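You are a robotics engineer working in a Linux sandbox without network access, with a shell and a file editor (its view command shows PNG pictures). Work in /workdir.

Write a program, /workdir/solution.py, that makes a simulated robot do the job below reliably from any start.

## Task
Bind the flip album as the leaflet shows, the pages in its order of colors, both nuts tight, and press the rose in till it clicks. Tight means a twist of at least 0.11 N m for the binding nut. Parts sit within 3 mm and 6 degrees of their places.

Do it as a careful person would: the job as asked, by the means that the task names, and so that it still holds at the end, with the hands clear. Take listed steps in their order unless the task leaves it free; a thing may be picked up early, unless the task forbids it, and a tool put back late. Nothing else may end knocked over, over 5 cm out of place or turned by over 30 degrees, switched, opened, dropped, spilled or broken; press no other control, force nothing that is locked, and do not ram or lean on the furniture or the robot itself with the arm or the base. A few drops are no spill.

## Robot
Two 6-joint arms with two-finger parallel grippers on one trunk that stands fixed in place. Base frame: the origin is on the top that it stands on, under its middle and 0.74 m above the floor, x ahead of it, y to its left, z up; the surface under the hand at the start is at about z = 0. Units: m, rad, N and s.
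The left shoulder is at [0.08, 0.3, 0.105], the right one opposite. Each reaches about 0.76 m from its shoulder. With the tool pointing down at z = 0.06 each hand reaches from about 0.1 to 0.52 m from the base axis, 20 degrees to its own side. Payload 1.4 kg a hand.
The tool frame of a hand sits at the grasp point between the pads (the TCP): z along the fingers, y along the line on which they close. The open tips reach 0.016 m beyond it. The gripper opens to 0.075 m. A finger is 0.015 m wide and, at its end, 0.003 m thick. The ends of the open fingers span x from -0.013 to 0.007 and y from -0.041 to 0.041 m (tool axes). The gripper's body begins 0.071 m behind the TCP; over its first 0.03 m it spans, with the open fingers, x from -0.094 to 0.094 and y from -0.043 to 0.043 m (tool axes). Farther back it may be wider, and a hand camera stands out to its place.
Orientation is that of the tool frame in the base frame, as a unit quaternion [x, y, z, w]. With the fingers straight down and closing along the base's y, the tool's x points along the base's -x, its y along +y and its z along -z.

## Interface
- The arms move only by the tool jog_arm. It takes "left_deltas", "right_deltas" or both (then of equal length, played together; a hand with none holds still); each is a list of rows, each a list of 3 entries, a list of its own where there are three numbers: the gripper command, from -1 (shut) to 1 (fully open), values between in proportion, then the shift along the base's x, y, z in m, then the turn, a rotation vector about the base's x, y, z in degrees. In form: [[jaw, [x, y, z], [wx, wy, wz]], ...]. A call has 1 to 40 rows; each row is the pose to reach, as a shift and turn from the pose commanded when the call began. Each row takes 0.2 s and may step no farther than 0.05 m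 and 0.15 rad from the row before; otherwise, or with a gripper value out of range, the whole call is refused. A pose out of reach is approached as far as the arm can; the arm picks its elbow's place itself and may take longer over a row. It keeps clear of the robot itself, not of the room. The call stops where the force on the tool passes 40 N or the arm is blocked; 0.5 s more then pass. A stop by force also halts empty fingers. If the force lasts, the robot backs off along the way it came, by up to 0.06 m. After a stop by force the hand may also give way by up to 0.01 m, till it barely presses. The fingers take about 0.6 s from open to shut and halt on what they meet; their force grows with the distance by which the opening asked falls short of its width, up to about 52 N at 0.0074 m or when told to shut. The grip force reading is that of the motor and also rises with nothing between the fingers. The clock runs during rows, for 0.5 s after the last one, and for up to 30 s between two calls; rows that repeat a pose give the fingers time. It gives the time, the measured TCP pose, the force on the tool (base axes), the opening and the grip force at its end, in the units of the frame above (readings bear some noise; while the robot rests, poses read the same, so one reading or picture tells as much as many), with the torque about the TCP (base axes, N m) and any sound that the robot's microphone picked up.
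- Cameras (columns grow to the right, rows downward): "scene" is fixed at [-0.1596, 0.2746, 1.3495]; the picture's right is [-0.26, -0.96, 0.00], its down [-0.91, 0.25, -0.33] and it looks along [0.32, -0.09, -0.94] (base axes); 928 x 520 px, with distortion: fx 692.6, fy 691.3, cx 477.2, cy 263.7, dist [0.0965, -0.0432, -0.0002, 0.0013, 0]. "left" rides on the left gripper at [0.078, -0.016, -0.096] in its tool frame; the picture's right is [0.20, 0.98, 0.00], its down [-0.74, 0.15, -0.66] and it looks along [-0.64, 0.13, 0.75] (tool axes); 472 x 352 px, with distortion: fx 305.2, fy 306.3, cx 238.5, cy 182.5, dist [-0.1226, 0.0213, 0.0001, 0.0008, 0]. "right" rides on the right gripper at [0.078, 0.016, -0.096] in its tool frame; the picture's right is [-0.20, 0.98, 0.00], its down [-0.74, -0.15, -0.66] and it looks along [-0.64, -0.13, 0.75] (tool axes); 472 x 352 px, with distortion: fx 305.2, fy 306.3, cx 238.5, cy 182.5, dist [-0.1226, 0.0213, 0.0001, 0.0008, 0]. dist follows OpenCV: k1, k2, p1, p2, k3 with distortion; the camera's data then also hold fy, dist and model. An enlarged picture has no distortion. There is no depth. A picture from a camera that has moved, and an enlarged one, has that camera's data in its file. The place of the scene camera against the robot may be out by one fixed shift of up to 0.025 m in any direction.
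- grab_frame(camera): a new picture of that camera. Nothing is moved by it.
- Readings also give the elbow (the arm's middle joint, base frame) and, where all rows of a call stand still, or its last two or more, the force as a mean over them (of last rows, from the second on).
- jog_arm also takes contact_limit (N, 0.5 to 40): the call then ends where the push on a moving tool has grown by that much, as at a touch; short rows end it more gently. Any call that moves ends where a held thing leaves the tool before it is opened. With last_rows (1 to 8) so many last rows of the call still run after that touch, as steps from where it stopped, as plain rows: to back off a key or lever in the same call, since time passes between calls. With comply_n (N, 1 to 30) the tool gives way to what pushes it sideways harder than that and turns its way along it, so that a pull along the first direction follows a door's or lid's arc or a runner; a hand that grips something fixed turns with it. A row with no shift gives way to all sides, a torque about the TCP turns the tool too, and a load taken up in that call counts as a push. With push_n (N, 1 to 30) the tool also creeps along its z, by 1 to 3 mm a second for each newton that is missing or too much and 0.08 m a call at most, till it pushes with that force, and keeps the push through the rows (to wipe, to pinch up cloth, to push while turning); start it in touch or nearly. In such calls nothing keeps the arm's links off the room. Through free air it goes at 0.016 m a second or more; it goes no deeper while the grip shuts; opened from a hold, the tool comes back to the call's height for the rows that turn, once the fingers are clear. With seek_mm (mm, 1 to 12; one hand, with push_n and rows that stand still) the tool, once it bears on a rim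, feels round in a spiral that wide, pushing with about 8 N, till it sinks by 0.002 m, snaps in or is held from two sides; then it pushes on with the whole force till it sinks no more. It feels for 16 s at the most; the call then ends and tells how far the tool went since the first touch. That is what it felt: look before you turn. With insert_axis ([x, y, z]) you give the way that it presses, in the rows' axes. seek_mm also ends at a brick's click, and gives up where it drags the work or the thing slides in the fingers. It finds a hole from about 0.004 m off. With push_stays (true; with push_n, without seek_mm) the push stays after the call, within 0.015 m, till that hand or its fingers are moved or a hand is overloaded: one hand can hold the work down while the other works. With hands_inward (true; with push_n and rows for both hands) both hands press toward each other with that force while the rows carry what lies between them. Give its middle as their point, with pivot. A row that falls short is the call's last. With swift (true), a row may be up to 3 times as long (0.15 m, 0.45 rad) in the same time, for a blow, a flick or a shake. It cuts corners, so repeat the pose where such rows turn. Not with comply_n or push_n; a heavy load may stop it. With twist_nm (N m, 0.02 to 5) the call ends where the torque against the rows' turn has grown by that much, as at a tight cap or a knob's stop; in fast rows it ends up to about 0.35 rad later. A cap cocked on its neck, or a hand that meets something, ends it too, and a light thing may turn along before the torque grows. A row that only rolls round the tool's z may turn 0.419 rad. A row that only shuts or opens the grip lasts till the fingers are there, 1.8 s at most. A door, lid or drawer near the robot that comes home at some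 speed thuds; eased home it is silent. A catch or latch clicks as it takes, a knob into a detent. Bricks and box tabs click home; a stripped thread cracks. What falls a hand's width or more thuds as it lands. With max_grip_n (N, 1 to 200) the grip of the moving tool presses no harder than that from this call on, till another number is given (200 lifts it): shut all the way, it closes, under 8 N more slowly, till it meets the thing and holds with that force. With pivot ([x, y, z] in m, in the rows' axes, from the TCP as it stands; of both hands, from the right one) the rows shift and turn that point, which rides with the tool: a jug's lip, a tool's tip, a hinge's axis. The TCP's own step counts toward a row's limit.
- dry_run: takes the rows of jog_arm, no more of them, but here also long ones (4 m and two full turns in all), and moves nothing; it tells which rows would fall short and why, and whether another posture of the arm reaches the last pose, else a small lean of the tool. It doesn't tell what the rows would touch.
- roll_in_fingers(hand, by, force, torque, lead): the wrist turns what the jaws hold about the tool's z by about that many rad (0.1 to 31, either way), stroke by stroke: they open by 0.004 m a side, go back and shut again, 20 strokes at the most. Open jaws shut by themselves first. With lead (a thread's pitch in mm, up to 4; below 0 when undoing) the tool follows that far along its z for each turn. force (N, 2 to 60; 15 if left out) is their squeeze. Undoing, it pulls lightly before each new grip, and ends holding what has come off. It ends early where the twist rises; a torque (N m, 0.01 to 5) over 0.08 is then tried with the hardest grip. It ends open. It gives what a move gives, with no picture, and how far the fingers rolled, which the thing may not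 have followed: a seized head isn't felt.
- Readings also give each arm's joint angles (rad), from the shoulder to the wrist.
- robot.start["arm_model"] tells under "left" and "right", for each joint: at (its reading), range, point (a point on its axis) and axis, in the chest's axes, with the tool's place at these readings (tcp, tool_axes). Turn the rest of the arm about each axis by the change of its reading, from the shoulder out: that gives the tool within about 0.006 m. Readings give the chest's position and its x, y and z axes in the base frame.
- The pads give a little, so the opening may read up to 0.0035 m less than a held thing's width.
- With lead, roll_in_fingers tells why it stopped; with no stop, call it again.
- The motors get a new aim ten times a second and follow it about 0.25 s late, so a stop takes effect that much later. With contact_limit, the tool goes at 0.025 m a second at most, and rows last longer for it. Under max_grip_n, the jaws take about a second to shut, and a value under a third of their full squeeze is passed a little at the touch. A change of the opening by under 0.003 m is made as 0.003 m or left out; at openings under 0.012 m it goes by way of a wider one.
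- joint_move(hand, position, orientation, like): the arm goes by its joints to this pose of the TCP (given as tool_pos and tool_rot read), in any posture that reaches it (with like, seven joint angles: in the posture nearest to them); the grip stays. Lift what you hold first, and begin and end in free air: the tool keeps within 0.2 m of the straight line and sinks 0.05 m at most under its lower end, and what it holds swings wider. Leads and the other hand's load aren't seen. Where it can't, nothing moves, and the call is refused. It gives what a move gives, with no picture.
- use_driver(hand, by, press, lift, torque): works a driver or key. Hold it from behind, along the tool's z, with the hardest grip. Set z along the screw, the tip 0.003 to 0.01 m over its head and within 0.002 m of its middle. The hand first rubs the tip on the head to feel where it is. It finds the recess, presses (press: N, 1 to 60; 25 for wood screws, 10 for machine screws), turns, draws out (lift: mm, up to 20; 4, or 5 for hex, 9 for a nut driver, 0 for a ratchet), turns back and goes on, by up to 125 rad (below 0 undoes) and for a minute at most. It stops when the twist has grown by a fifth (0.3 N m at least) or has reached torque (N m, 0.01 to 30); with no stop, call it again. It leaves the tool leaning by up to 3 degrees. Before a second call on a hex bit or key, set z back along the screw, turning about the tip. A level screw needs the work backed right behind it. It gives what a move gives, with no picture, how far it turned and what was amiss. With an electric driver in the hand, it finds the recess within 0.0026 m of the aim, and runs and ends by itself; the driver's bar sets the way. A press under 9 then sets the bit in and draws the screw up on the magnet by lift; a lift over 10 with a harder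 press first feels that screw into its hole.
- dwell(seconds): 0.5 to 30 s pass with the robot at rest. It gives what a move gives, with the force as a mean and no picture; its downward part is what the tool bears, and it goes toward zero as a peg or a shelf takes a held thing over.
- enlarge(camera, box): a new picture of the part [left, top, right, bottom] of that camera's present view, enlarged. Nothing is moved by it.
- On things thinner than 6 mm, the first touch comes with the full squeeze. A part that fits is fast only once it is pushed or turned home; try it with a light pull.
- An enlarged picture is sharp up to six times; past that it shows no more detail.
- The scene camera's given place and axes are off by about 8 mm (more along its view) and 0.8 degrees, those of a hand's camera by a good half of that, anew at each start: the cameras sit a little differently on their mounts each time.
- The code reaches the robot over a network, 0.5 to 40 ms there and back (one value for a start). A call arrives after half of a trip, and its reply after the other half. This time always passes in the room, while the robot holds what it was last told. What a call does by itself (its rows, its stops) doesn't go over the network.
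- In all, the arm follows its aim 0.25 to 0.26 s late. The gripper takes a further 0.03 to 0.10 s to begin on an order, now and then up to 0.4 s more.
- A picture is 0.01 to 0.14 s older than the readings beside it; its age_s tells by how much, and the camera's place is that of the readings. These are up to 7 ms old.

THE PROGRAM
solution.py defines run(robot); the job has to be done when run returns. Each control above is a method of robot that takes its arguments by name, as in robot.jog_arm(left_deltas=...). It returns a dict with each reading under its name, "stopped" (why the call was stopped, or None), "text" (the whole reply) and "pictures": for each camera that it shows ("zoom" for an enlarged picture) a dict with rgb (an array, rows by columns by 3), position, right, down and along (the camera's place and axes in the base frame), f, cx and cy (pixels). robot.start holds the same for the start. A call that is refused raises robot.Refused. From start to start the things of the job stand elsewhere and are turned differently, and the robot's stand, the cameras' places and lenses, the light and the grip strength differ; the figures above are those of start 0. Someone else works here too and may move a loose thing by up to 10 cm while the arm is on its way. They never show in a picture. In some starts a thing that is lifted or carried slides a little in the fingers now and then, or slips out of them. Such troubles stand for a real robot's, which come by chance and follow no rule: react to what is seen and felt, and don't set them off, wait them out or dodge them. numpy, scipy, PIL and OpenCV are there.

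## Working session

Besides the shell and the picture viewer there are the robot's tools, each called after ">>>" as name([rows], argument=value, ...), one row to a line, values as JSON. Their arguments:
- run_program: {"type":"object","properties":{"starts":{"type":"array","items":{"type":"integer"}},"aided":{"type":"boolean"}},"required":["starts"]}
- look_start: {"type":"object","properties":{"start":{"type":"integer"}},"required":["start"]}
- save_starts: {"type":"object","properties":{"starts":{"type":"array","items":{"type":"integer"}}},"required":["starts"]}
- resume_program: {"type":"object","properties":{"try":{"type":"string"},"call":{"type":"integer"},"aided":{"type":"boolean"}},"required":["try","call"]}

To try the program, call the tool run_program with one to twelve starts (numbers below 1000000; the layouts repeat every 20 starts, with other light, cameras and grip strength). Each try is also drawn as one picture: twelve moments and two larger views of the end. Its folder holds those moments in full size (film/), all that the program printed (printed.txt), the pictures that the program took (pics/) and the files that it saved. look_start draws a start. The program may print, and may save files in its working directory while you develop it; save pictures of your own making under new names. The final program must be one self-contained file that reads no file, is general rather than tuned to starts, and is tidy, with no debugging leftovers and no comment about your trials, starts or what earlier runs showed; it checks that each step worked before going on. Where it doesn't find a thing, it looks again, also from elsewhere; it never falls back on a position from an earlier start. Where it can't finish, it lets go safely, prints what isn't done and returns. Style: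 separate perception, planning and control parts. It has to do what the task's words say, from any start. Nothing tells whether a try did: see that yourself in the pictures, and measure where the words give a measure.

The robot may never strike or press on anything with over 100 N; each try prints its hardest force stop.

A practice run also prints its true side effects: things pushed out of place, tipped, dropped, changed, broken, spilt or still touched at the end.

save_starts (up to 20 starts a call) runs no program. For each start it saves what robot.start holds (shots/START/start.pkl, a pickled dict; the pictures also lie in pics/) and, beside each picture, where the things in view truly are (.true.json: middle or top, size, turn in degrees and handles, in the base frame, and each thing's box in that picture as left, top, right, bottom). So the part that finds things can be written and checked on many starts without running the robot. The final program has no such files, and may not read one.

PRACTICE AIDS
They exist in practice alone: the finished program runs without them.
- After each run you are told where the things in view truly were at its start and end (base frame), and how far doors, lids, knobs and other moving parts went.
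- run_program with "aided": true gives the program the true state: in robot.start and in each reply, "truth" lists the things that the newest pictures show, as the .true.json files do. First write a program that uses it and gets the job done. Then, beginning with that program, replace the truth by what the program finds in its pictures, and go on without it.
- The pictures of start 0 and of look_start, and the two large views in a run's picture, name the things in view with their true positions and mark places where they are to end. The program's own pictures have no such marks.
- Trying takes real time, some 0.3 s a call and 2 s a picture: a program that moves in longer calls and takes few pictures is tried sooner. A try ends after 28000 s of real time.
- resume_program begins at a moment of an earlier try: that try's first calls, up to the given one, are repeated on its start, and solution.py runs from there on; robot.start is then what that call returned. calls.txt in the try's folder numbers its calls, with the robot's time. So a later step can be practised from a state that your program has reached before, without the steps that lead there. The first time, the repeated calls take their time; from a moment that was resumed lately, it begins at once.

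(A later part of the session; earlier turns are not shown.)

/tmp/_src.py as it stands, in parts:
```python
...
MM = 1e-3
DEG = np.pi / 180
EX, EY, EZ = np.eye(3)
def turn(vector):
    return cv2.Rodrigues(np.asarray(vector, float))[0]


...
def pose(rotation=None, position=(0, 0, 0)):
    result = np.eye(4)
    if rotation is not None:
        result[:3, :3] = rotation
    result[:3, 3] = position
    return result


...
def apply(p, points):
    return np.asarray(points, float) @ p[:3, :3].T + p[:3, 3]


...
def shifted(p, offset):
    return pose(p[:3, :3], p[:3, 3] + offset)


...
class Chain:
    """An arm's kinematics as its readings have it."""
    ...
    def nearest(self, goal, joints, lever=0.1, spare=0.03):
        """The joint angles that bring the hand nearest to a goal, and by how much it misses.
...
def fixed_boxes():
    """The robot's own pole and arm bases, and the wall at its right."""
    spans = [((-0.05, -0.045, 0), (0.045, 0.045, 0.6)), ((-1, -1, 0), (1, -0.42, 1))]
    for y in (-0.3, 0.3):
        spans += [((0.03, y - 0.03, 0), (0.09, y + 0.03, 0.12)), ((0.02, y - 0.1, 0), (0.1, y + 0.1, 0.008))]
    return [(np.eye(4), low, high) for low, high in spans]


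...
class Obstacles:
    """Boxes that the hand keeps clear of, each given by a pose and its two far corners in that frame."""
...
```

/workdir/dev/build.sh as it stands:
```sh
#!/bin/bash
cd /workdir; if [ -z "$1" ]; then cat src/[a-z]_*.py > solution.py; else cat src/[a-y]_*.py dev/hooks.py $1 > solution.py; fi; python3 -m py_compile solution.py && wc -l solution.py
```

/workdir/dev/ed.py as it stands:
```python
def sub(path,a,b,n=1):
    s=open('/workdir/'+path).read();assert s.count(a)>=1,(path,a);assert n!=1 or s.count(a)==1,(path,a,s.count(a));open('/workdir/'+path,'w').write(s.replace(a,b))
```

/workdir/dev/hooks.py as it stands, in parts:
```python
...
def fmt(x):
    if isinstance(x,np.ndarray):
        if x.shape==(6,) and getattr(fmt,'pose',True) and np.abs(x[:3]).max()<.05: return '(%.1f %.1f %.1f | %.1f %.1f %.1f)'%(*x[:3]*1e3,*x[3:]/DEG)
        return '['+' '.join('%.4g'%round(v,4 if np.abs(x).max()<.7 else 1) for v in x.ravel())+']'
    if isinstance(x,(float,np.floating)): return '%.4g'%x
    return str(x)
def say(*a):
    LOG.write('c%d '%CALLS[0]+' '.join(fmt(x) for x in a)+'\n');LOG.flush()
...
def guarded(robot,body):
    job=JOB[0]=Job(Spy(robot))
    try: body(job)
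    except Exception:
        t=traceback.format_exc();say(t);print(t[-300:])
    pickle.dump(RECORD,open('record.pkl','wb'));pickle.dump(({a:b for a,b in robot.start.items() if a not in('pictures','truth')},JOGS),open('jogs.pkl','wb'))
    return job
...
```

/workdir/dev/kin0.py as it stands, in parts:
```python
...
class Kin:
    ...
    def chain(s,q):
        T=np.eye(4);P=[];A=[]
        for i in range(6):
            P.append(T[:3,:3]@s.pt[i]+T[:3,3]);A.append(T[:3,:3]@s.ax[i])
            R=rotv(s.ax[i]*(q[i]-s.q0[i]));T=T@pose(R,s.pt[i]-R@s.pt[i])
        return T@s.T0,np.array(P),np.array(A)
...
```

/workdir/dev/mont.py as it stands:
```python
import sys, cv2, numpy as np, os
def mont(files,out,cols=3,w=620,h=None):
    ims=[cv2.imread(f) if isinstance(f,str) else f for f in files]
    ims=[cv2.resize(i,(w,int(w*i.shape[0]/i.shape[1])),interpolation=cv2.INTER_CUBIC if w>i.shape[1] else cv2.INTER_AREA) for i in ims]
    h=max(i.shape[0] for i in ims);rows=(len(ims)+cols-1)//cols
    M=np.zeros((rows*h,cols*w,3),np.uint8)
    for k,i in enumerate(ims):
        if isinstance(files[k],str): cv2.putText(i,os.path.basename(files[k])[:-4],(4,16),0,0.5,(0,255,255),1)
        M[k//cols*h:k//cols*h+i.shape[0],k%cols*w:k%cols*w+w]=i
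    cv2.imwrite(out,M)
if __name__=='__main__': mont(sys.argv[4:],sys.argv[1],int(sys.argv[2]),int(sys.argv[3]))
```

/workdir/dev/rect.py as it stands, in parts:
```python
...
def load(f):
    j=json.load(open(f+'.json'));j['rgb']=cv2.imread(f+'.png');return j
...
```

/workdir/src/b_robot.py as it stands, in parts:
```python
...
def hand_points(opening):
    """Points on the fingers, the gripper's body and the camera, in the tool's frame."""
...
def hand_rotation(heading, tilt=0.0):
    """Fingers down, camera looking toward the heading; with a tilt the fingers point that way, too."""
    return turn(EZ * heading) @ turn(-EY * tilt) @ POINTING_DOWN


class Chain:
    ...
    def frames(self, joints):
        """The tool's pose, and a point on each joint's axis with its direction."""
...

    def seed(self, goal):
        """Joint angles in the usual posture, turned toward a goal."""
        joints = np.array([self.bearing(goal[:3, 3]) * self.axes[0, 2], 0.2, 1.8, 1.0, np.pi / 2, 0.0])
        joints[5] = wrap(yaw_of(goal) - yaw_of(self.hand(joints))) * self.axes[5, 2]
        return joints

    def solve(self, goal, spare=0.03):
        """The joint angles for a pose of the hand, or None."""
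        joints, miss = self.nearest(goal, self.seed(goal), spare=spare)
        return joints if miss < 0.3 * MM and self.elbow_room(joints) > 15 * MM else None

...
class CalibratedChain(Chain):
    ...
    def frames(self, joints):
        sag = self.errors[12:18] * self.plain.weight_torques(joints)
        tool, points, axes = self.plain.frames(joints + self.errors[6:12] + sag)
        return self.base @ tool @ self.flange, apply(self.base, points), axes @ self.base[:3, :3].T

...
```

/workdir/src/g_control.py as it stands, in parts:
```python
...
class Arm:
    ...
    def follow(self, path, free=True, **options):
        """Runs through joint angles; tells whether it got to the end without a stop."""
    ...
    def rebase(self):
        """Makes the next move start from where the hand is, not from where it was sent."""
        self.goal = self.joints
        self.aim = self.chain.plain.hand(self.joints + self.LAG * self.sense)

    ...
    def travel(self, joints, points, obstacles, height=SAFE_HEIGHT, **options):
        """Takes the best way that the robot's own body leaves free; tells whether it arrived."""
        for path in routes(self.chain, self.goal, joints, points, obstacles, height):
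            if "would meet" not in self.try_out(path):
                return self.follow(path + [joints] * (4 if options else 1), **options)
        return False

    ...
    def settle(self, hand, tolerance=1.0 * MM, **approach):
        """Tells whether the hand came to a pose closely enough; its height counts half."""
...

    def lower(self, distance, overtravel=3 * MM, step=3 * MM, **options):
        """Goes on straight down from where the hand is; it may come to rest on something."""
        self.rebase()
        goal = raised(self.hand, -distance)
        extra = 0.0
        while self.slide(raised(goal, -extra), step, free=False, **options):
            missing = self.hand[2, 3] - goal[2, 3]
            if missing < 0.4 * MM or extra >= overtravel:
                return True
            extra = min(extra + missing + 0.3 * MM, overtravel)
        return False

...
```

```bash
cd /workdir && cat > /tmp/t.py <<'E'
exec(open('/workdir/dev/load.py').read())
for s in(12,19):
    O=pickle.load(open('runs/043_start%d/out.pkl'%s,'rb'));print(s)
    for step in(.0015,.004,.012):
        for sg in(1,-1):
            X=np.array([(q-j) for st,g,q,j in O if st==step and g==sg])*1e3
            print(step,sg,'mean',X.mean(0).round(1),'sd',X.std(0).round(1))
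            if sg==1:
                for k in(0,1,2,3): print('     ',k,' '.join('%.0f'%v for v in X[:,k]))
E
python3 /tmp/t.py
```

```text
12
0.0015 1 mean [-6.9 -2.2 -2.5  0.9 -4.9 -8.6] sd [3.  2.7 2.  2.1 1.9 3.7]
      0 -2 -5 -2 -3 -5 -4 -2 -3 -6 -4 -3 -6 -7 -6 -5 -10 -8 -10 -9 -10 -8 -7 -8 -10 -9 -11 -10 -10 -12 -10
      1 2 -3 -1 1 1 -6 -5 -3 -2 0 1 -4 -3 -1 0 0 1 2 -4 -6 -4 -2 -7 -6 -4 -3 -1 1 -6 -4
      2 -4 -3 -5 -4 -4 -2 -1 1 -1 -1 -1 -1 0 1 -7 -5 -4 -5 -3 -2 -3 -2 -2 -0 -2 -4 -5 -3 -2 -1
      3 5 3 4 3 4 2 0 -1 -2 -2 -2 -3 -1 -2 4 1 -0 4 0 2 3 1 -0 0 0 3 2 1 -0 -1
0.0015 -1 mean [-8.4 -4.9  7.6 -1.3 -4.9 -9.8] sd [2.1 3.6 2.5 2.2 1.8 2.8]
0.004 1 mean [-8.9 -7.7  4.5 -1.5 -3.7 -9.6] sd [2.2 1.9 2.6 2.8 2.1 3.3]
      0 -13 -11 -10 -8 -9 -7 -9 -7 -9 -10 -11 -9 -13 -11 -6 -9 -5 -5 -7 -6
      1 -8 -6 -8 -7 -8 -9 -11 -6 -7 -4 -8 -9 -7 -12 -7 -9 -7 -9 -6 -5
      2 -0 0 1 3 3 5 6 5 9 3 4 9 6 7 6 3 8 6 3 4
      3 3 3 2 1 1 1 -2 0 -5 -2 -5 -8 -1 -3 -2 -1 -3 -4 -2 -3
0.004 -1 mean [ -9.1  -5.1   7.8  -1.9  -5.8 -11.1] sd [1.6 2.6 2.1 2.6 1.5 2.9]
0.012 1 mean [ -6.5 -10.1   3.    2.5  -3.9  -6.2] sd [2.  2.  3.2 3.6 2.3 2.5]
      0 -10 -7 -5 -6 -5 -3 -5 -8 -9 -8
      1 -6 -13 -10 -8 -9 -11 -10 -10 -11 -13
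      2 -1 8 2 -0 2 4 -1 3 5 9
      3 6 -2 2 6 4 2 5 6 -0 -5
0.012 -1 mean [ -8.2  -6.9   7.7   1.3  -5.8 -10.5] sd [2.9 4.1 4.8 3.4 2.1 4.4]
19
0.0015 1 mean [-4.2 -0.5 -1.6  2.2 -9.7 -3.2] sd [1.3 1.9 2.1 1.5 1.5 2.4]
      0 -4 -2 -4 -3 -4 -6 -5 -6 -5 -4 -3 -5 -3 -2 -3 -2 -6 -5 -3 -6 -4 -3 -6 -5 -6 -5 -2 -5 -5 -3
      1 -2 -1 -2 -1 2 -1 1 -1 -2 -1 2 -1 1 2 -1 1 2 0 2 -1 0 2 1 0 -4 -3 -3 -5 -2 -0
      2 -3 -2 -1 -2 -6 -5 -3 -3 -2 -0 -2 -2 -1 -2 -1 -3 -6 -4 -3 -3 -1 0 -1 -1 1 1 1 2 2 0
      3 5 4 3 4 4 3 1 1 2 0 2 2 0 2 1 3 3 5 4 4 2 1 2 3 2 1 2 -1 -1 1
0.0015 -1 mean [-5.  -7.2  9.5 -2.8 -9.3 -5.2] sd [1.7 2.3 2.3 2.5 2.4 2.7]
0.004 1 mean [-2.7 -8.8  5.6 -0.3 -8.9 -2.4] sd [1.5 2.7 2.8 2.5 1.8 2.3]
      0 -2 -3 -3 -1 -4 -3 -2 -5 -3 -3 -2 -1 -1 0 -3 -1 -5 -5 -5 -3
      1 1 -10 -9 -8 -8 -9 -12 -10 -8 -8 -9 -11 -9 -9 -9 -10 -8 -6 -9 -13
      2 -0 4 2 3 1 5 8 6 6 6 7 8 4 8 7 10 7 2 7 9
      3 3 -0 0 4 3 1 0 1 -1 -1 -2 -2 0 -4 -3 -6 0 3 -2 -4
0.004 -1 mean [-4.5 -7.9 10.7 -3.3 -8.6 -4.2] sd [2.5 2.8 1.7 1.6 2.7 3.1]
0.012 1 mean [ -1.7  -6.    3.9   2.6 -11.6  -0.5] sd [2.2 3.2 1.8 3.6 3.9 3.4]
      0 -4 -1 -4 -4 -3 -1 2 -0 -2 2
      1 -7 -6 -3 -6 -7 -12 -9 -0 -2 -9
      2 1 2 4 3 6 6 4 2 3 6
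      3 3 2 -0 -0 -0 -0 -1 5 8 10
0.012 -1 mean [-4.  -7.3  8.7 -0.8 -9.4 -3.2] sd [1.9 3.5 4.5 3.8 1.5 3.2]
```

```bash
cd /workdir && cp -r src bak/src_03 && cat > /tmp/e.py <<'E'
exec(open('/workdir/dev/ed.py').read())
sub('src/b_robot.py','''    def seed(self, goal):''','''    def steer(self, joints, points, targets):
        """The change of shoulder and wrist that takes points of the hand down to their targets, and each joint's lever."""
        hand, origins, axes = self.frames(joints)
        at = apply(hand, points)
        slopes = np.cross(axes, at[:, None] - origins).transpose(0, 2, 1) * (0, 1, 0, 1, 1, 1)
        sideways = slopes[:, :2].reshape(-1, 6)
        rows = np.vstack([sideways, slopes[:, 2].mean(0), 0.004 * np.eye(6)])
        wanted = np.r_[(targets - at)[:, :2].ravel(), (targets - at)[:, 2].mean(), np.zeros(6)]
        return np.linalg.lstsq(rows, wanted, rcond=None)[0], np.linalg.norm(sideways, axis=0) / np.sqrt(len(points))

    def seed(self, goal):''')
sub('src/g_control.py','''    def lower(self, distance''','''    def line_up(self, points, targets, tolerance=0.25 * MM):
        """Nudges the wrist's joints, which move in small jerks, till the shoulder alone would bring points to their targets."""
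        for count in range(16):
            change, levers = self.chain.steer(self.joints, points, targets)
            astray = (np.abs(change) * levers > tolerance * (1 + count / 12)) & (np.arange(6) > 2)
            if not astray.any():
                break
            self.rebase()
            self.follow([self.joints + change * astray], free=False)
        say("   lined", count, change * levers * 1e3 * (np.arange(6) > 2))

    def dip(self, points, targets, depth):
        """Lowers points through their targets and a depth beyond, by the shoulder alone."""
        self.rebase()
        change = self.chain.steer(self.joints, points, targets - EZ * depth)[0] * (np.arange(6) == 1)
        self.follow(list(np.linspace(self.joints, self.joints + change, 5)[1:]), free=False)

    def lower(self, distance''')
E
python3 /tmp/e.py && cat > dev/p2.py <<'E'
def body(job):
    arm=job.arms[0];ch=arm.chain;rng=np.random.default_rng(1);fmt.pose=False
    for i in range(16):
        board=i%2
        pts=np.array([(-.045,-.02,.012),(.045,-.02,.012)]) if board else np.array([(0,0,.0225)])
        hand=pose(hand_rotation(-2.2 if board else -1.7),(0.25+rng.normal()*.01,0.15+rng.normal()*.01,0.125))
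        arm.travel(ch.solve(shifted(hand,(.01,0,.018))),hand_points(.075),Obstacles(fixed_boxes()))
        tg=apply(hand,pts)-EZ*.003
        arm.settle(hand,1.5*MM,stages=1);e0=(apply(arm.hand,pts)-tg).ravel()*1e3
        arm.line_up(pts,tg);arm.dip(pts,tg,0.0)
        say('res',e0,(apply(arm.hand,pts)-tg).ravel()*1e3)
def run(robot): guarded(robot,body)
E
dev/build.sh dev/p2.py
```

```text
2559 solution.py
```

>>> run_program(starts=[12,19], aided=true)

```text
start 12: the program ran to its end; ended at 192 s after 218 calls; force stops 0; side effects: none; picture: runs/044_start12/film.png
truly, at the start (base frame, m): back cover middle [0.278, 0.164, 0.033], turned -72.0 degrees; spacer strip middle [0.443, 0.248, 0.017], turned -1.0 degrees; album page middle [0.342, -0.025, 0.019], turned -91.0 degrees; spacer strip middle [0.442, 0.205, 0.017], turned -1.0 degrees; album page middle [0.264, 0.347, 0.019], turned -91.0 degrees; spacer strip middle [0.441, 0.162, 0.017], turned -1.0 degrees; album page middle [0.428, -0.027, 0.019], turned -91.0 degrees; spacer strip middle [0.44, 0.119, 0.017], turned -1.0 degrees; album page middle [0.436, 0.343, 0.019], turned -91.0 degrees; spacer strip middle [0.439, 0.076, 0.017], turned -1.0 degrees; album page middle [0.256, -0.023, 0.017], turned -91.0 degrees; front cover middle [0.35, 0.349, 0.017], turned -91.0 degrees; binding nut middle [0.313, -0.169, 0.015], turned -33.0 degrees; binding nut middle [0.207, -0.183, 0.015], turned -75.0 degrees; paper rose middle [0.336, 0.432, 0.016], turned -133.0 degrees; page rest middle [0.35, 0.349, 0.011], turned -91.0 degrees
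truly, at the end (base frame, m): back cover middle [0.278, 0.164, 0.033], turned -72.0 degrees; spacer strip middle [0.443, 0.248, 0.017], turned -1.0 degrees; album page middle [0.342, -0.025, 0.019], turned -91.0 degrees; spacer strip middle [0.442, 0.205, 0.017], turned -1.0 degrees; album page middle [0.264, 0.347, 0.019], turned -91.0 degrees; spacer strip middle [0.441, 0.162, 0.017], turned -1.0 degrees; album page middle [0.428, -0.027, 0.019], turned -91.0 degrees; spacer strip middle [0.44, 0.119, 0.017], turned -1.0 degrees; album page middle [0.436, 0.343, 0.019], turned -91.0 degrees; spacer strip middle [0.439, 0.076, 0.017], turned -1.0 degrees; album page middle [0.256, -0.023, 0.017], turned -91.0 degrees; front cover middle [0.35, 0.349, 0.017], turned -91.0 degrees; binding nut middle [0.313, -0.169, 0.015], turned -33.0 degrees; binding nut middle [0.207, -0.183, 0.015], turned -75.0 degrees; paper rose middle [0.336, 0.432, 0.016], turned -133.0 degrees; spacer rest middle [0.441, 0.162, 0.011], turned -91.0 degrees

start 19: the program ran to its end; ended at 223 s after 266 calls; force stops 0; side effects: none; picture: runs/044_start19/film.png
truly, at the start (base frame, m): back cover middle [0.259, 0.071, 0.033], turned -64.0 degrees; spacer strip middle [0.432, 0.158, 0.017], turned -1.0 degrees; album page middle [0.332, -0.115, 0.019], turned -91.0 degrees; spacer strip middle [0.431, 0.115, 0.017], turned -1.0 degrees; album page middle [0.252, 0.256, 0.019], turned -91.0 degrees; spacer strip middle [0.43, 0.072, 0.017], turned -1.0 degrees; album page middle [0.418, -0.116, 0.019], turned -91.0 degrees; spacer strip middle [0.43, 0.029, 0.017], turned -1.0 degrees; album page middle [0.424, 0.254, 0.019], turned -91.0 degrees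; spacer strip middle [0.429, -0.014, 0.017], turned -1.0 degrees; album page middle [0.246, -0.114, 0.017], turned -91.0 degrees; front cover middle [0.338, 0.259, 0.017], turned -91.0 degrees; binding nut middle [0.376, -0.261, 0.015], turned 9.0 degrees; binding nut middle [0.213, -0.282, 0.015], turned 14.0 degrees; paper rose middle [0.214, 0.413, 0.016], turned -35.0 degrees; page rest middle [0.338, 0.259, 0.011], turned -91.0 degrees
truly, at the end (base frame, m): back cover middle [0.259, 0.071, 0.033], turned -64.0 degrees; spacer strip middle [0.432, 0.158, 0.017], turned -1.0 degrees; album page middle [0.332, -0.115, 0.019], turned -91.0 degrees; spacer strip middle [0.431, 0.115, 0.017], turned -1.0 degrees; album page middle [0.252, 0.256, 0.019], turned -91.0 degrees; spacer strip middle [0.43, 0.072, 0.017], turned -1.0 degrees; album page middle [0.418, -0.116, 0.019], turned -91.0 degrees; spacer strip middle [0.43, 0.029, 0.017], turned -1.0 degrees; album page middle [0.424, 0.254, 0.019], turned -91.0 degrees; spacer strip middle [0.429, -0.014, 0.017], turned -1.0 degrees; album page middle [0.246, -0.114, 0.017], turned -91.0 degrees; front cover middle [0.338, 0.259, 0.017], turned -91.0 degrees; binding nut middle [0.376, -0.261, 0.015], turned 9.0 degrees; binding nut middle [0.213, -0.282, 0.015], turned 14.0 degrees; paper rose middle [0.214, 0.413, 0.016], turned -35.0 degrees; page rest middle [0.338, 0.259, 0.011], turned -91.0 degrees
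```

```bash
cd /workdir && for s in 12 19; do paste - - < runs/044_start$s/log.txt | cut -c1-170; done
```

```text
c4    lined 0 [0 0 0 0.1133 0.0641 -0.0048]	c5 res [0 -0.1 4] [-0.6 -0.7 -1.2]
c25    lined 15 [0 0 -0 1.1 0.2 0.3]	c26 res [0 -0.5 3.2 -0 -0.4 2.8] [-1 1.1 0.6 -0.7 0.9 1.8]
c35    lined 1 [0 0 -0 -0.142 -0.0584 -0.0039]	c36 res [-0.9 0.8 2.4] [-0.1 -0.9 -0.6]
c51    lined 11 [0 0 0 0.1399 0.4236 -0.3663]	c52 res [-1 -0.4 1.8 -0.7 -0.6 1.2] [-1.1 0.8 0.5 -1.4 1 0.6]
c72    lined 15 [0 0 0 1.8 0.6 0]	c73 res [0 0.7 3.9] [-0.8 2.7 1.2]
c97    lined 15 [0 -0 -0 -0.5 -1.1 -0.6]	c98 res [-1.4 0.7 4.4 -1.4 0.7 4.4] [-1.6 0.5 1.2 -2.2 0.9 1]
c108    lined 6 [0 0 0 0.0156 0.1204 -0.0075]	c109 res [-0.2 1 2.9] [0.1 0 2.2]
c120    lined 7 [0 -0 -0 -0.2523 0.3815 0.0208]	c121 res [0.4 -0.1 1.5 0.7 -0.2 0.9] [-1.5 0.4 2.3 -1.4 0.3 1.5]
c125    lined 0 [0 0 0 0.2031 -0.2041 0.0057]	c126 res [0.3 -0 4.5] [0.3579 -0.3798 -0.5365]
c139    lined 9 [0 0 -0 0.2678 -0.2382 -0.1771]	c140 res [-0.3 -0.6 3.5 -0 -0.8 3.2] [1.2 -0 0.1 0.9 0.3 1.1]
c154    lined 10 [0 0 0 0.3927 -0.4524 0.0202]	c155 res [0.7 0.6 4.4] [1.8 -0 0.2]
c168    lined 9 [0 0 0 -0.3389 0.1127 0.2242]	c169 res [-0.6 -0.6 3.4 -0.5 -0.6 2.7] [0.2 0.7 0.7 0.2 0.7 0.8]
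c175    lined 0 [0 0 -0 -0.1687 0.0529 -0.0119]	c176 res [-0.1 0.1 4.8] [0.1 -0.3 -0.9]
c196    lined 15 [0 0 0 0.1145 0.6773 0.0231]	c197 res [-0.8 -0.4 2.8 -0.5 -0.6 2.9] [1.6 0.2 0.1 1.4 0.4 0.9]
c208    lined 7 [0 0 -0 -0.1588 0.2549 -0.0155]	c209 res [0.8 -0.8 3.9] [-1.7 0.4 1.3]
c217    lined 4 [0 0 -0 -0.0524 -0.2377 0.1802]	c218 res [0.1 1 3.1 0.2 0.9 3] [0.2 -0.1 1.4 0.4 -0.2 1.1]
c20    lined 15 [0 0 0 -0.6 0.7 -0]	c21 res [0.5 -0.1 3.3] [1.1 0 1.1]
c41    lined 15 [0 0 -0 0.7 -1.5 -0.3]	c42 res [0.4 1.2 4.2 0.7 1 3.8] [-1.9 0.5 0.6 -2.2 0.7 0.3]
c62    lined 15 [0 0 -0 1.4 -0.8 0.1]	c63 res [-0.5 -0 2.4] [-1.2 0.9 0.4]
c75    lined 8 [0 0 0 0.0686 -0.1645 -0.2227]	c76 res [0.6 0.7 3 0.2 1 2.6] [0.2 0 0.9 -0.2 0.3 1.2]
c80    lined 0 [0 0 -0 -0.0513 -0.1805 -0.0012]	c81 res [0.1 0.2 4.9] [0.6391 -0.4382 0.1772]
c101    lined 15 [0 0 -0 0.9 -1.1 -0.4]	c102 res [-0.5 -1 4.1 -0.9 -0.7 3.5] [-1.5 0.3 0.1 -1.9 0.6 0.1]
c122    lined 15 [0 0 -0 -2.5 -1.4 -0]	c123 res [0.7 0.7 4.5] [1 -3 0.5]
c127    lined 0 [0 0 0 -0.207 -0.1867 0.2365]	c128 res [-0.1 0.5 4.4 0.2 0.3 4.2] [0.3 -0.2 -1.1 0.3 -0.2 -1]
c148    lined 15 [0 -0 -0 2 1.2 0]	c149 res [-0.7 0.9 1.2] [0.2 1.7 0.4]
c169    lined 15 [0 0 0 2.1 1.2 -0.3]	c170 res [0.4 -0.3 4 0.2 -0.2 3.5] [-0.5 2.3 1.2 -0.9 2.6 2.2]
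c190    lined 15 [0 0 -0 -1.2 -1.7 0]	c191 res [-0.1 0.3 3.7] [0.7 -2.3 1]
c197    lined 0 [0 0 0 -0.1147 0.1552 0.1805]	c198 res [-0.2 0.1 2.7 -0 -0.1 2.5] [-0.1837 0.0352 0.4593 0.1539 -0.2119 0.6365]
c218    lined 15 [0 0 -0 0.3879 -0.5764 0.0269]	c219 res [-1.1 0.2 3.7] [0 -1.6 1.7]
c238    lined 15 [0 0 0 0.3856 -0.1117 -0.368]	c239 res [-0.1 1.3 3.8 0.1 1.2 3.6] [0.7 -1.4 1 0.6 -1.3 0.9]
c256    lined 13 [0 0 0 -0.3647 -0.2823 -0.0001]	c257 res [0.3 0.3 2.3] [1.4 -0.8 1.1]
c265    lined 4 [0 0 -0 0.1654 0.0578 -0.1694]	c266 res [-1.1 -0 4.4 -0.8 -0.2 3.8] [-0.1 -0.6 1.3 -0.1 -0.6 0.9]
```

```bash
cd /workdir && cat > dev/jl.py <<'E'
exec(open('/workdir/dev/load.py').read())
start,J=pickle.load(open('runs/%s/jogs.pkl'%sys.argv[1],'rb'));a,b=int(sys.argv[2]),int(sys.argv[3])
ch=Chain(start,'left');aim=None;q=None
def rd(r): return pose(Rotation.from_quat(r['left_tool_rot']).as_matrix(),r['left_tool_pos'])
def jn(r):
    c=np.array(r['left_joint angles'])[Chain.USED];return .3*c+.7*ch.nearest(rd(r),c,spare=-.2)[0]
last=start;F=lambda v:' '.join('%6.1f'%x for x in v*1e3)
for c,name,k,r in J:
    if 'left_deltas' not in k: continue
    if c<a: last=r;continue
    if c>b: break
    if aim is None: aim=rd(last);q0=jn(last);qa=q0
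    for row in k['left_deltas']:
        new=pose(turn(np.array(row[2])*DEG)@aim[:3,:3],aim[:3,3]+row[1]);qn=ch.nearest(new,qa,spare=-.2)[0]
    q=jn(r);print('%4d %2d'%(c,len(k['left_deltas'])),'dcmd',F(qn-qa),'| dq',F(q-q0),'| lead',F(qn-q))
    aim,qa,q0=new,qn,q
E
python3 dev/jl.py 044_start19 102 148
```

```text
 102  4 dcmd    0.1    3.5    0.4   -0.7   -0.2   -0.7 | dq    0.5    1.4    1.6    0.4   -0.6    1.5 | lead   -0.5    2.2   -1.3   -1.0    0.4   -2.1
 104  6 dcmd  -26.7  102.1 -204.2   74.0   13.1  478.8 | dq  -22.5  100.0 -195.6   77.6    0.6  469.4 | lead   -4.7    4.3   -9.9   -4.7   12.9    7.3
 105  3 dcmd   27.1  -38.4   94.4  -51.9    7.6   18.0 | dq   21.9  -35.7   81.7  -46.3    6.0   26.4 | lead    0.6    1.6    2.8  -10.2   14.5   -1.1
 106  2 dcmd    4.8    5.7   37.2  -34.1    0.5    3.9 | dq    2.0    0.7   35.1  -31.2    0.1    1.3 | lead    3.4    6.7    4.9  -13.1   14.9    1.5
 107  1 dcmd   -0.0    0.0   -0.1    0.1  -21.1    0.3 | dq    1.7    0.7    2.0   -2.8  -13.4    1.2 | lead    1.6    6.0    2.8  -10.1    7.3    0.6
 108  1 dcmd   -0.0   -0.0    0.3   -0.4   26.1   -0.4 | dq   -0.4    1.1    0.5   -1.8   14.0   -0.5 | lead    2.0    4.9    2.6   -8.8   19.3    0.7
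 109  1 dcmd   -0.0    0.0   -0.4   16.1  -19.9    0.3 | dq    2.0   -0.3    1.7    7.3   -4.5   -0.5 | lead    0.0    5.2    0.5    0.1    4.0    1.5
 110  1 dcmd    0.0   -0.0    0.6  -21.2   18.5   -0.4 | dq    0.2    1.3    2.9  -15.9    7.6    0.1 | lead   -0.1    3.8   -1.8   -5.2   14.9    1.0
 111  1 dcmd   -0.0    0.0   -0.5   20.4  -20.2    0.3 | dq   -0.4    1.3   -0.4   12.6   -7.0   -0.3 | lead    0.3    2.6   -1.8    2.6    1.7    1.7
 112  1 dcmd    0.0   -0.0    0.5  -20.1   -0.1    0.0 | dq   -1.0    0.3   -0.4   -8.1   -4.4    1.0 | lead    1.3    2.3   -0.9   -9.3    6.0    0.7
 113  1 dcmd   -0.0   -0.0   -0.1   16.4   21.1   -0.5 | dq   -0.7    0.2   -0.3    4.0   10.0   -0.2 | lead    2.0    2.1   -0.7    3.0   17.0    0.4
 114  1 dcmd   -0.0    0.0   -0.2    0.2  -21.6    0.5 | dq    0.4    0.6    0.1    3.1   -8.0    0.4 | lead    1.6    1.6   -1.0    0.2    3.3    0.5
 115  1 dcmd    0.0   -0.0    0.7  -19.1   18.4   -0.5 | dq   -2.8   -1.8    1.3   -9.3    3.6   -1.2 | lead    4.5    3.3   -1.7   -9.6   18.2    1.2
 116  1 dcmd   -0.0    0.0   -0.5   17.4  -20.4    0.4 | dq    3.4    0.8   -0.5    5.8   -7.6   -0.8 | lead    1.0    2.5   -1.7    2.0    5.4    2.4
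 117  1 dcmd    0.0   -0.0    0.2   -0.3   22.9   -0.6 | dq   -1.9    0.8   -0.3    2.6    9.7    1.2 | lead    3.0    1.7   -1.1   -0.9   18.5    0.7
 118  1 dcmd   -0.0   -0.0    0.4  -18.5  -20.8    0.6 | dq    0.8   -1.3    0.9  -12.9   -9.8    0.2 | lead    2.2    3.0   -1.7   -6.4    7.6    1.0
 119  1 dcmd   -0.0   -0.0   -0.1   21.6   22.0   -0.4 | dq   -1.4    0.3    0.6   14.2   10.4    0.2 | lead    3.5    2.7   -2.4    1.0   19.2    0.3
 120  1 dcmd   -0.0   -0.0    0.4  -21.3  -22.0    0.6 | dq    0.5   -0.0   -0.5  -12.0   -9.8   -1.1 | lead    3.0    2.7   -1.6   -8.3    7.0    2.0
 121  1 dcmd   -0.0   -0.0   -0.2   19.4   20.2   -0.4 | dq   -0.3    1.0    0.0   15.1   11.6    1.4 | lead    3.3    1.6   -1.8   -4.0   15.6    0.2
 122  1 dcmd   -0.0   -0.0    0.6  -24.1  -23.4    0.7 | dq   -0.8    0.4   -0.9  -16.5  -16.5   -0.7 | lead    4.0    1.2   -0.3  -11.6    8.6    1.7
 123  4 dcmd    0.0    6.6    0.0    0.1    0.0    0.0 | dq   -0.3    1.8    0.4   -3.9    0.6   -0.3 | lead    4.3    6.1   -0.7   -7.6    8.0    2.0
 125  7 dcmd  -38.8  -89.0  -41.0   95.5    9.9 -545.3 | dq  -28.1  -71.0  -32.2   93.0   10.5 -531.0 | lead   -6.4  -12.0   -9.5   -5.2    7.4  -12.3
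 126  3 dcmd   34.8  -17.3   88.9  -46.6   -8.6   39.4 | dq   26.4  -29.1   67.7  -37.3  -11.6   24.1 | lead    2.0   -0.2   11.6  -14.4   10.5    3.0
 127  2 dcmd   11.9    8.0   39.6  -34.0    9.9   13.7 | dq   10.6    7.3   36.5  -27.0    6.9   10.3 | lead    3.2    0.5   14.6  -21.4   13.5    6.4
 128  4 dcmd    0.0   22.0   -0.1    0.2    0.0    0.0 | dq    0.3   19.3    6.1   -8.1    0.1    4.3 | lead    3.0    3.2    8.5  -13.1   13.4    2.1
 130  6 dcmd  -56.6  123.8 -227.2   75.6   10.8  457.0 | dq  -50.0  117.8 -203.2   60.4    7.7  458.5 | lead   -3.6    9.2  -15.5    2.2   16.5    0.6
 131  3 dcmd   26.4  -35.8   86.7  -47.1  -10.8   13.3 | dq   15.1  -22.8   64.9  -32.1   -9.9    8.2 | lead    7.7   -3.8    6.3  -12.9   15.6    5.7
 132  2 dcmd    8.8    2.5   34.0  -34.0    6.4    7.5 | dq    9.4   -1.3   40.0  -36.3    5.8    5.7 | lead    7.1   -0.1    0.2  -10.5   16.3    7.5
 133  1 dcmd   -0.0   -0.0    0.1   -4.5    0.0   -0.0 | dq    2.6    1.1   -1.3   -2.4   -0.0    4.3 | lead    4.5   -1.2    1.6  -12.6   16.3    3.2
 134  1 dcmd    0.0   -0.0    0.0   -0.0    3.3   -0.1 | dq   -1.6   -0.2    0.2   -0.0   -0.0   -1.3 | lead    6.1   -0.9    1.4  -12.6   19.6    4.4
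 135  1 dcmd   -0.0   -0.0    0.0   -1.3    0.0   -0.0 | dq    1.4    0.0   -0.0    0.0    0.0    1.1 | lead    4.7   -1.0    1.4  -13.9   19.6    3.3
 136  1 dcmd    0.0   -0.0    0.0   -0.0    3.1   -0.1 | dq   -0.3   -0.0    0.0   -0.0    0.0    0.0 | lead    5.0   -1.0    1.5  -13.9   22.7    3.2
 137  1 dcmd    0.0   -0.0    0.0   -0.0    2.7   -0.1 | dq   -0.2   -0.0    0.6   -0.7    6.0   -0.2 | lead    5.2   -1.0    0.9  -13.3   19.4    3.4
 138  1 dcmd   -0.0    0.0   -0.2    0.2  -19.3    0.5 | dq    2.4   -0.5    3.4   -6.3   -4.1    1.8 | lead    2.8   -0.5   -2.7   -6.8    4.2    2.1
 139  1 dcmd    0.0   -0.0   -0.2   15.8   19.9   -0.5 | dq   -1.4   -0.1    1.7    7.9    8.5   -0.8 | lead    4.2   -0.4   -4.6    1.1   15.5    2.4
 140  1 dcmd   -0.0   -0.0    0.6  -22.3  -22.4    0.7 | dq    1.3   -0.1   -0.3  -12.7  -16.3    0.7 | lead    2.8   -0.3   -3.7   -8.5    9.4    2.4
 141  1 dcmd   -0.0   -0.0   -0.1   19.1   27.3   -0.7 | dq   -0.7   -0.9    0.8    7.3   21.9   -0.2 | lead    3.6    0.6   -4.7    3.2   14.9    1.8
 142  1 dcmd   -0.0   -0.0    0.4  -17.6  -26.9    0.7 | dq    0.8    1.2   -0.9   -2.6  -17.4    1.5 | lead    2.7   -0.7   -3.4  -11.8    5.4    1.1
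 143  1 dcmd    0.0   -0.0    0.2   -0.3   23.2   -0.7 | dq    0.7    0.1    1.1   -5.3   15.3    0.6 | lead    2.0   -0.8   -4.4   -6.8   13.3   -0.2
 144  1 dcmd   -0.1    0.1   -0.6   18.6  -22.5    0.5 | dq   -4.3   -0.2   -0.8   11.4  -16.9   -1.9 | lead    6.3   -0.6   -4.2    0.5    7.7    2.3
 145  1 dcmd    0.0   -0.0    0.9  -21.0   20.0   -0.6 | dq    4.5   -0.5    1.1  -12.2    9.2    2.7 | lead    1.7   -0.1   -4.4   -8.3   18.6   -1.0
 146  1 dcmd   -0.0    0.0   -0.5   19.1    0.1   -0.0 | dq   -2.2   -0.6    0.1   13.8    2.3   -1.5 | lead    3.9    0.5   -5.0   -3.0   16.4    0.5
 147  1 dcmd   -0.0   -0.0    0.7  -23.5  -20.0    0.7 | dq   -1.4    1.2   -1.0  -16.2  -12.3   -0.1 | lead    5.2   -0.7   -3.3  -10.3    8.7    1.3
 148  1 dcmd    0.0    0.0   -0.3   22.0   22.5   -0.6 | dq    2.9   -0.5   -0.2   12.7   17.9    1.7 | lead    2.3   -0.2   -3.4   -1.0   13.2   -1.0
```

```bash
cd /workdir && cp bak/src_03/b_robot.py bak/src_03/g_control.py src/ && for s in 9 0; do echo "== $s"; awk '/checkpoint press the rose/{p=1} p' runs/040_start$s/log.txt | grep -v '!!\|dry\|posts\|sight\|hover' | cut -c1-100 | sed -n '18,92p' | paste - - | column -t -s$'\t' | cut -c1-170; done
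```

```text
== 9
== 0bash: column: command not found
bash: column: command not found
```

```bash
cd /workdir && for s in 9 0; do echo "== $s"; awk '/checkpoint press the rose/{p=1} p' runs/040_start$s/log.txt | grep  ' in \|held\|press 16\|SETB\|grip\|close' | cut -c1-70 | sed -n '10,75p' | paste - - | cut -c1-170; done; python3 dev/hov.py 040_start0 040_start9
```

```text
== 9
c1028 close rose 0.7247 49 0.4404 [0.1426 0.607 0.0105] 81.9 -0.4219	c1035 close rose 0.8661 65 0.3529 [0.143 0.6074 0.008] 86.88 -3.147
c1040 grip rose 52.72 0.0214 14 (5.8 -0.4 -5.1 | 0.4 -0.2 -0.0)	c1042 held 0.811 53 (2.5 0.9 -1.2 | 0.6 0.6 -0.0)
c1047 held 0.8417 56 (2.2 0.1 -0.0 | -0.1 -0.4 0.0)	c1058 close rose 0.8947 45 0.7067 [0.1016 0.6013 0.013] 0.09411 1.973
c1063 close rose 0.8816 44 0.6512 [0.1001 0.6015 0.0129] 1.287 1.853	c1068 grip rose 0 0.0214 13.3 (-0.8 0.5 0.1 | 0.2 0.0 -0.1)
c1070 held 0.8958 32 (-0.8 0.0 0.1 | -0.2 -0.6 -0.0)	c1078 held 0.8958 32 (0.0 -0.2 0.4 | -0.5 0.2 0.0)
c1085    in [0.3 -0.8 1.8] [0.1 0.2 1.6]	c1088    press 16 {} [-0.6 -1.8 16.4] 68.78 []
c1089    press 16 {'seek_mm': 3} [-2.1 -1 10.2] 68.83 []	c1097 held 0.9 33 (-0.0 -0.2 0.5 | -0.5 -0.5 -0.0)
c1104    in [-0.2 -0.4 1.5] [1.1 2.1 3.9]	c1107    press 16 {} [-0.8 -1.2 15.1] 67.62 []
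c1108    press 16 {'seek_mm': 3} [-2.3 -0.3 8.9] 67.63 []	c1115 held 0.88 31 (0.1 -0.2 1.7 | 0.3 -0.2 -0.0)
c1120    in [0.4 -0.6 2.6] [0.3 0.6 1.6]	c1123    press 16 {} [-0.1 -0.9 16.7] 67.43 []
c1124    press 16 {'seek_mm': 3} [-2.3 -0.4 11] 67.62 []	c1132 held 0.9 33 (0.0 -0.4 0.2 | -0.3 1.0 0.0)
c1139    in [-0.3 0.4 0.8] [-0.2 2.1 0.7]	c1142    press 16 {} [-2.1 -1.4 16.6] 67.59 []
c1143    press 16 {'seek_mm': 3} [-1.9 -1.7 12.1] 67.58 []	c1146 SETBACK rose 0.0214 [0.2336 0.2019 0.0687]
c1153 held 0.9 33 (0.0 -0.3 0.5 | -0.0 -0.2 -0.0)	c1168 close rose 0.8412 44 0.6369 [0.0968 0.6 0.0139] 0.2765 2.92
c1172 grip rose 1.207e-06 0.0214 12.7 (1.2 0.9 -0.2 | 0.2 0.0 -0.1)	c1174 held 0.8958 32 (-0.8 -0.2 0.1 | -0.1 0.1 -0.0)
c1181 held 0.88 32 (-0.0 -0.3 0.4 | -0.1 -1.0 -0.0)	c1188    in [-0.1 -0.9 1.4] [-0.4 1.4 1.4]
c1191    press 16 {} [-0.6 -1.3 16.1] 68.26 []	c1192    press 16 {'seek_mm': 3} [-2.5 -1.2 11.5] 68.42 []
c1199 held 0.8958 32 (0.1 -0.3 1.5 | 0.2 -0.2 0.0)	c1206    in [-0.5 0.1 1.3] [1.5 0.6 1.4]
c1209    press 16 {} [-0.9 -1.1 17] 67.65 []	c1210    press 16 {'seek_mm': 3} [-2.6 -2 9.8] 67.76 []
c1218 held 0.9 33 (0.1 -0.5 1.2 | 0.0 0.8 0.0)	c1225    in [-0.2 0.4 2.4] [0.3 0.1 1.2]
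c1228    press 16 {} [-0.2 -1.9 15.8] 66.57 []	c1229    press 16 {'seek_mm': 3} [-2.6 -0.2 9.5] 66.9 []
c1236 held 0.8958 32 (0.0 -0.2 1.3 | -0.4 -0.3 -0.0)	c1241    in [0 -0.5 2] [0.7 0.3 1.6]
c1244    press 16 {} [-0.2 -3 17.4] 66.6 []	c1245    press 16 {'seek_mm': 3} [-2 0.2 10.6] 66.64 []
c1248 SETBACK rose 0.0211 [0.2359 0.205 0.0651]	c1255 held 0.8958 32 (0.1 -0.6 0.7 | -0.0 0.9 0.0)
c1270 close rose 0.8889 42 0.6729 [0.0945 0.6019 0.0131] 1.931 2.062	c1274 grip rose 0 0.0211 13 (-0.1 -0.4 -0.7 | 0.1 0.2 -0.3)
c1276 held 0.8958 32 (-0.9 -0.4 0.0 | -0.3 -0.1 -0.0)	c1283 held 0.88 32 (0.0 -0.3 0.6 | -0.4 0.1 0.0)
c1290    in [0 -0.8 1.8] [0.3 1.3 1.1]	c1293    press 16 {} [-1 -1.1 15.6] 68.34 []
c1294    press 16 {'seek_mm': 3} [-3.1 0 10.2] 68.17 []	c1301 held 0.8333 29 (0.0 0.1 1.7 | -0.3 -0.8 -0.0)
c1308    in [-0.5 0.3 1.5] [-0.8 0.6 1.7]	c1311    press 16 {} [-0.9 -0.9 15.3] 67.31 []
c1312    press 16 {'seek_mm': 3} [-2.4 -0.8 10.2] 67.24 []	c1319 held 0.92 34 (0.1 -0.3 1.2 | -0.4 -0.3 -0.0)
c1326    in [-0.1 -0.3 1] [0.8 1 1.8]	c1329    press 16 {} [-1.6 -1.7 16.2] 66.63 []
c1330    press 16 {'seek_mm': 3} [-2.1 0.7 11.7] 66.63 []	c1338 held 0.875 31 (0.0 -0.3 1.0 | -0.4 -0.4 -0.0)
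c1345    in [-0.2 0.2 2] [0.6 1.8 0.8]	c1348    press 16 {} [-1.1 -0.5 18.3] 66.58 []
== 0
c1089 held 0.875 31 (-0.1 -0.3 0.5 | 0.2 -7.1 0.0)	c1096    in [0.7 -0.6 1.6] [1.1 0.4 0.3]
c1099    press 16 {} [-3.3 -1.6 16.5] 66.6 []	c1100    press 16 {'seek_mm': 3} [-0.2 0.5 11.9] 67.38 []
c1106 held 0.8958 32 (-0.2 -0.4 0.5 | 0.1 -2.4 -0.0)	c1106 SETBACK rose 0.0211 [0.2283 0.1944 0.0777]
c1113 held 0.9583 34 (0.1 -0.6 0.8 | 0.4 7.2 0.0)	c1128 close rose 0.9861 49 0.7768 [0.1874 0.5744 0.0189] 4.686 7.776
c1134 grip rose 1.207e-06 0.0212 13.3 (0.8 0.2 -0.2 | 0.1 -0.0 -0.1)	c1136 held 0.9 33 (-0.5 0.0 0.3 | 0.3 0.2 0.0)
c1144 held 0.9375 34 (-0.2 -0.3 0.6 | 0.4 -8.2 0.0)	c1151    in [0 0.3 1.7] [1.2 1.2 0.8]
c1154    press 16 {} [-4.4 -2.4 17.7] 67.33 []	c1155    press 16 {'seek_mm': 3} [-0.6 2 11.8] 67.11 []
c1162 held 0.8258 29 (0.2 -0.2 2.6 | 0.3 -3.9 -0.0)	c1169    in [-0.1 -0.5 1] [0.8 -0.2 2]
c1172    press 16 {} [-5.5 -1.7 17.5] 67.56 []	c1173    press 16 {'seek_mm': 3} [-1.5 2.5 10.5] 66.77 []
c1180 held 0.8183 29 (-0.0 -0.6 0.4 | 0.4 0.1 -0.1)	c1187    in [0.3 -0.4 0.7] [-0.4 1.1 2.5]
c1190    press 16 {} [-5.8 -1.5 17.3] 67.45 []	c1191    press 16 {'seek_mm': 3} [-1.3 0.5 11.2] 67.74 []
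c1198 held 0.8542 28 (0.1 -0.6 0.9 | 0.2 2.4 0.0)	c1205    in [-0.5 -0.7 0.7] [-0.5 0.7 0.9]
c1208    press 16 {} [-5.5 -2.1 16.4] 67.32 []	c1209    press 16 {'seek_mm': 3} [0 0.9 12.8] 67.59 []
c1211 SETBACK rose 0.0211 [0.225 0.205 0.0648]	c1218 held 0.8714 30 (-0.1 -0.7 1.0 | 0.7 2.5 0.0)
c1233 close rose 0.9404 50 0.7791 [0.1867 0.5773 0.0177] 4 6.614	c1238 grip rose 1.571 0.0212 13.2 (0.8 -0.5 -0.2 | 0.1 0.3 0.1)
c1240 held 0.92 34 (-0.5 0.4 0.2 | 0.2 0.9 0.0)	c1247 held 0.8815 33 (-0.5 -0.2 0.9 | -0.1 -2.0 -0.0)
c1254    in [0.1 0.6 2] [0.6 0 4.1]	c1257    press 16 {} [-1.7 0.2 15.4] 66.46 []
c1258    press 16 {'seek_mm': 3} [-0.6 2.1 11.8] 66.5 []	c1265 held 0.8295 29 (0.1 0.0 3.6 | -0.4 -7.6 -0.0)
c1268    in [0.3 -0.5 1.1] [1.4 -1.1 1]	c1271    press 16 {} [-3.7 -4.6 16.8] 66.51 []
c1272    press 16 {'seek_mm': 3} [-0.6 0 11.9] 66.62 []	c1279 held 0.7261 23 (-0.7 -0.6 1.1 | -0.4 -5.1 0.0)
c1286    in [-0.1 0.2 1.9] [0.6 0.4 1.7]	c1289    press 16 {} [-5.3 -4.9 16.2] 67.01 []
c1290    press 16 {'seek_mm': 3} [-1 2.6 10.1] 67.02 []	c1297 held 0.7525 23 (-0.5 -0.6 1.3 | -0.1 -4.5 -0.0)
c1304    in [0.1 0.1 1.6] [1.4 0.2 1.5]	c1307    press 16 {} [-6.2 -5.1 16.8] 67.58 []
c1308    press 16 {'seek_mm': 3} [-2.7 2.7 9.9] 67.21 []	c1313 SETBACK rose 0.0211 [0.2324 0.2008 0.0673]
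c1319 held 0.8818 28 (-0.6 -0.6 2.1 | 0.0 1.3 -0.0)	c1334 close rose 0.9342 49 0.7639 [0.1869 0.5772 0.018] 3.745 6.885
c1339 close rose 0.9722 48 0.7757 [0.1865 0.5778 0.0178] 4.078 6.703	c1344 grip rose 1.571 0.0212 13.4 (0.3 -0.3 0.4 | 0.3 0.0 -0.1)
c1346 held 0.9167 33 (-0.5 0.4 0.3 | 0.5 0.7 0.0)	c1353 held 0.9375 34 (-0.9 -0.4 1.4 | 0.2 -2.4 0.0)
c1360    in [0.3 -0.1 2.4] [0.6 0.8 2.3]	c1363    press 16 {} [1.8 -1.1 17.3] 66.64 []
c1364    press 16 {'seek_mm': 3} [-1.9 2.5 10] 66.72 []	c1373 held 0.9149 32 (-0.3 -0.3 3.4 | -0.2 0.6 0.0)
c1376    in [0 -0.2 1.4] [0.8 0.1 1.6]	c1379    press 16 {} [1.8 -1.8 18.3] 66.86 []
c1380    press 16 {'seek_mm': 3} [-0.6 -0.7 11] 66.88 []	c1387 held 0.8714 30 (-1.3 -0.8 2.0 | 0.0 0.5 0.0)
c1394    in [-0.3 0.6 0.8] [0.3 0.7 1.6]	c1397    press 16 {} [0.9 -2.2 16] 66.76 []
c1398    press 16 {'seek_mm': 3} [-0.4 0.7 10] 66.88 []	c1405 held 0.9348 32 (-1.3 -0.8 2.1 | 0.0 0.5 0.0)
040_start0 nut 12 err [ 2.   0.2 -1.1] sd [0.5 1.  0.4] raw [ 1.3  0.1 -0.2] held [ 0.1  0.4 10.1] albz 5.9 tilt true 1 est 1 alb 0.0
040_start0 rose 16 err [ 3.4 -0.  -3. ] sd [0.8 2.1 0.9] raw [ 2.3 -0.2 -1.7] held [-1.7  0.8 12.7] albz 5.5 tilt true 4 est 8 alb 0.0
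040_start9 nut 11 err [ 1.9  0.4 -0.9] sd [0.7 0.5 0.7] raw [1.1 0.3 0.1] held [-0.8  0.6  9.8] albz 6.1 tilt true 1 est 1 alb 0.0
040_start9 rose 21 err [ 3.8  0.5 -4. ] sd [0.8 0.5 1.2] raw [ 3.   0.4 -3. ] held [-1.2  1.1 13.4] albz 5.6 tilt true 3 est 1 alb 0.0
```

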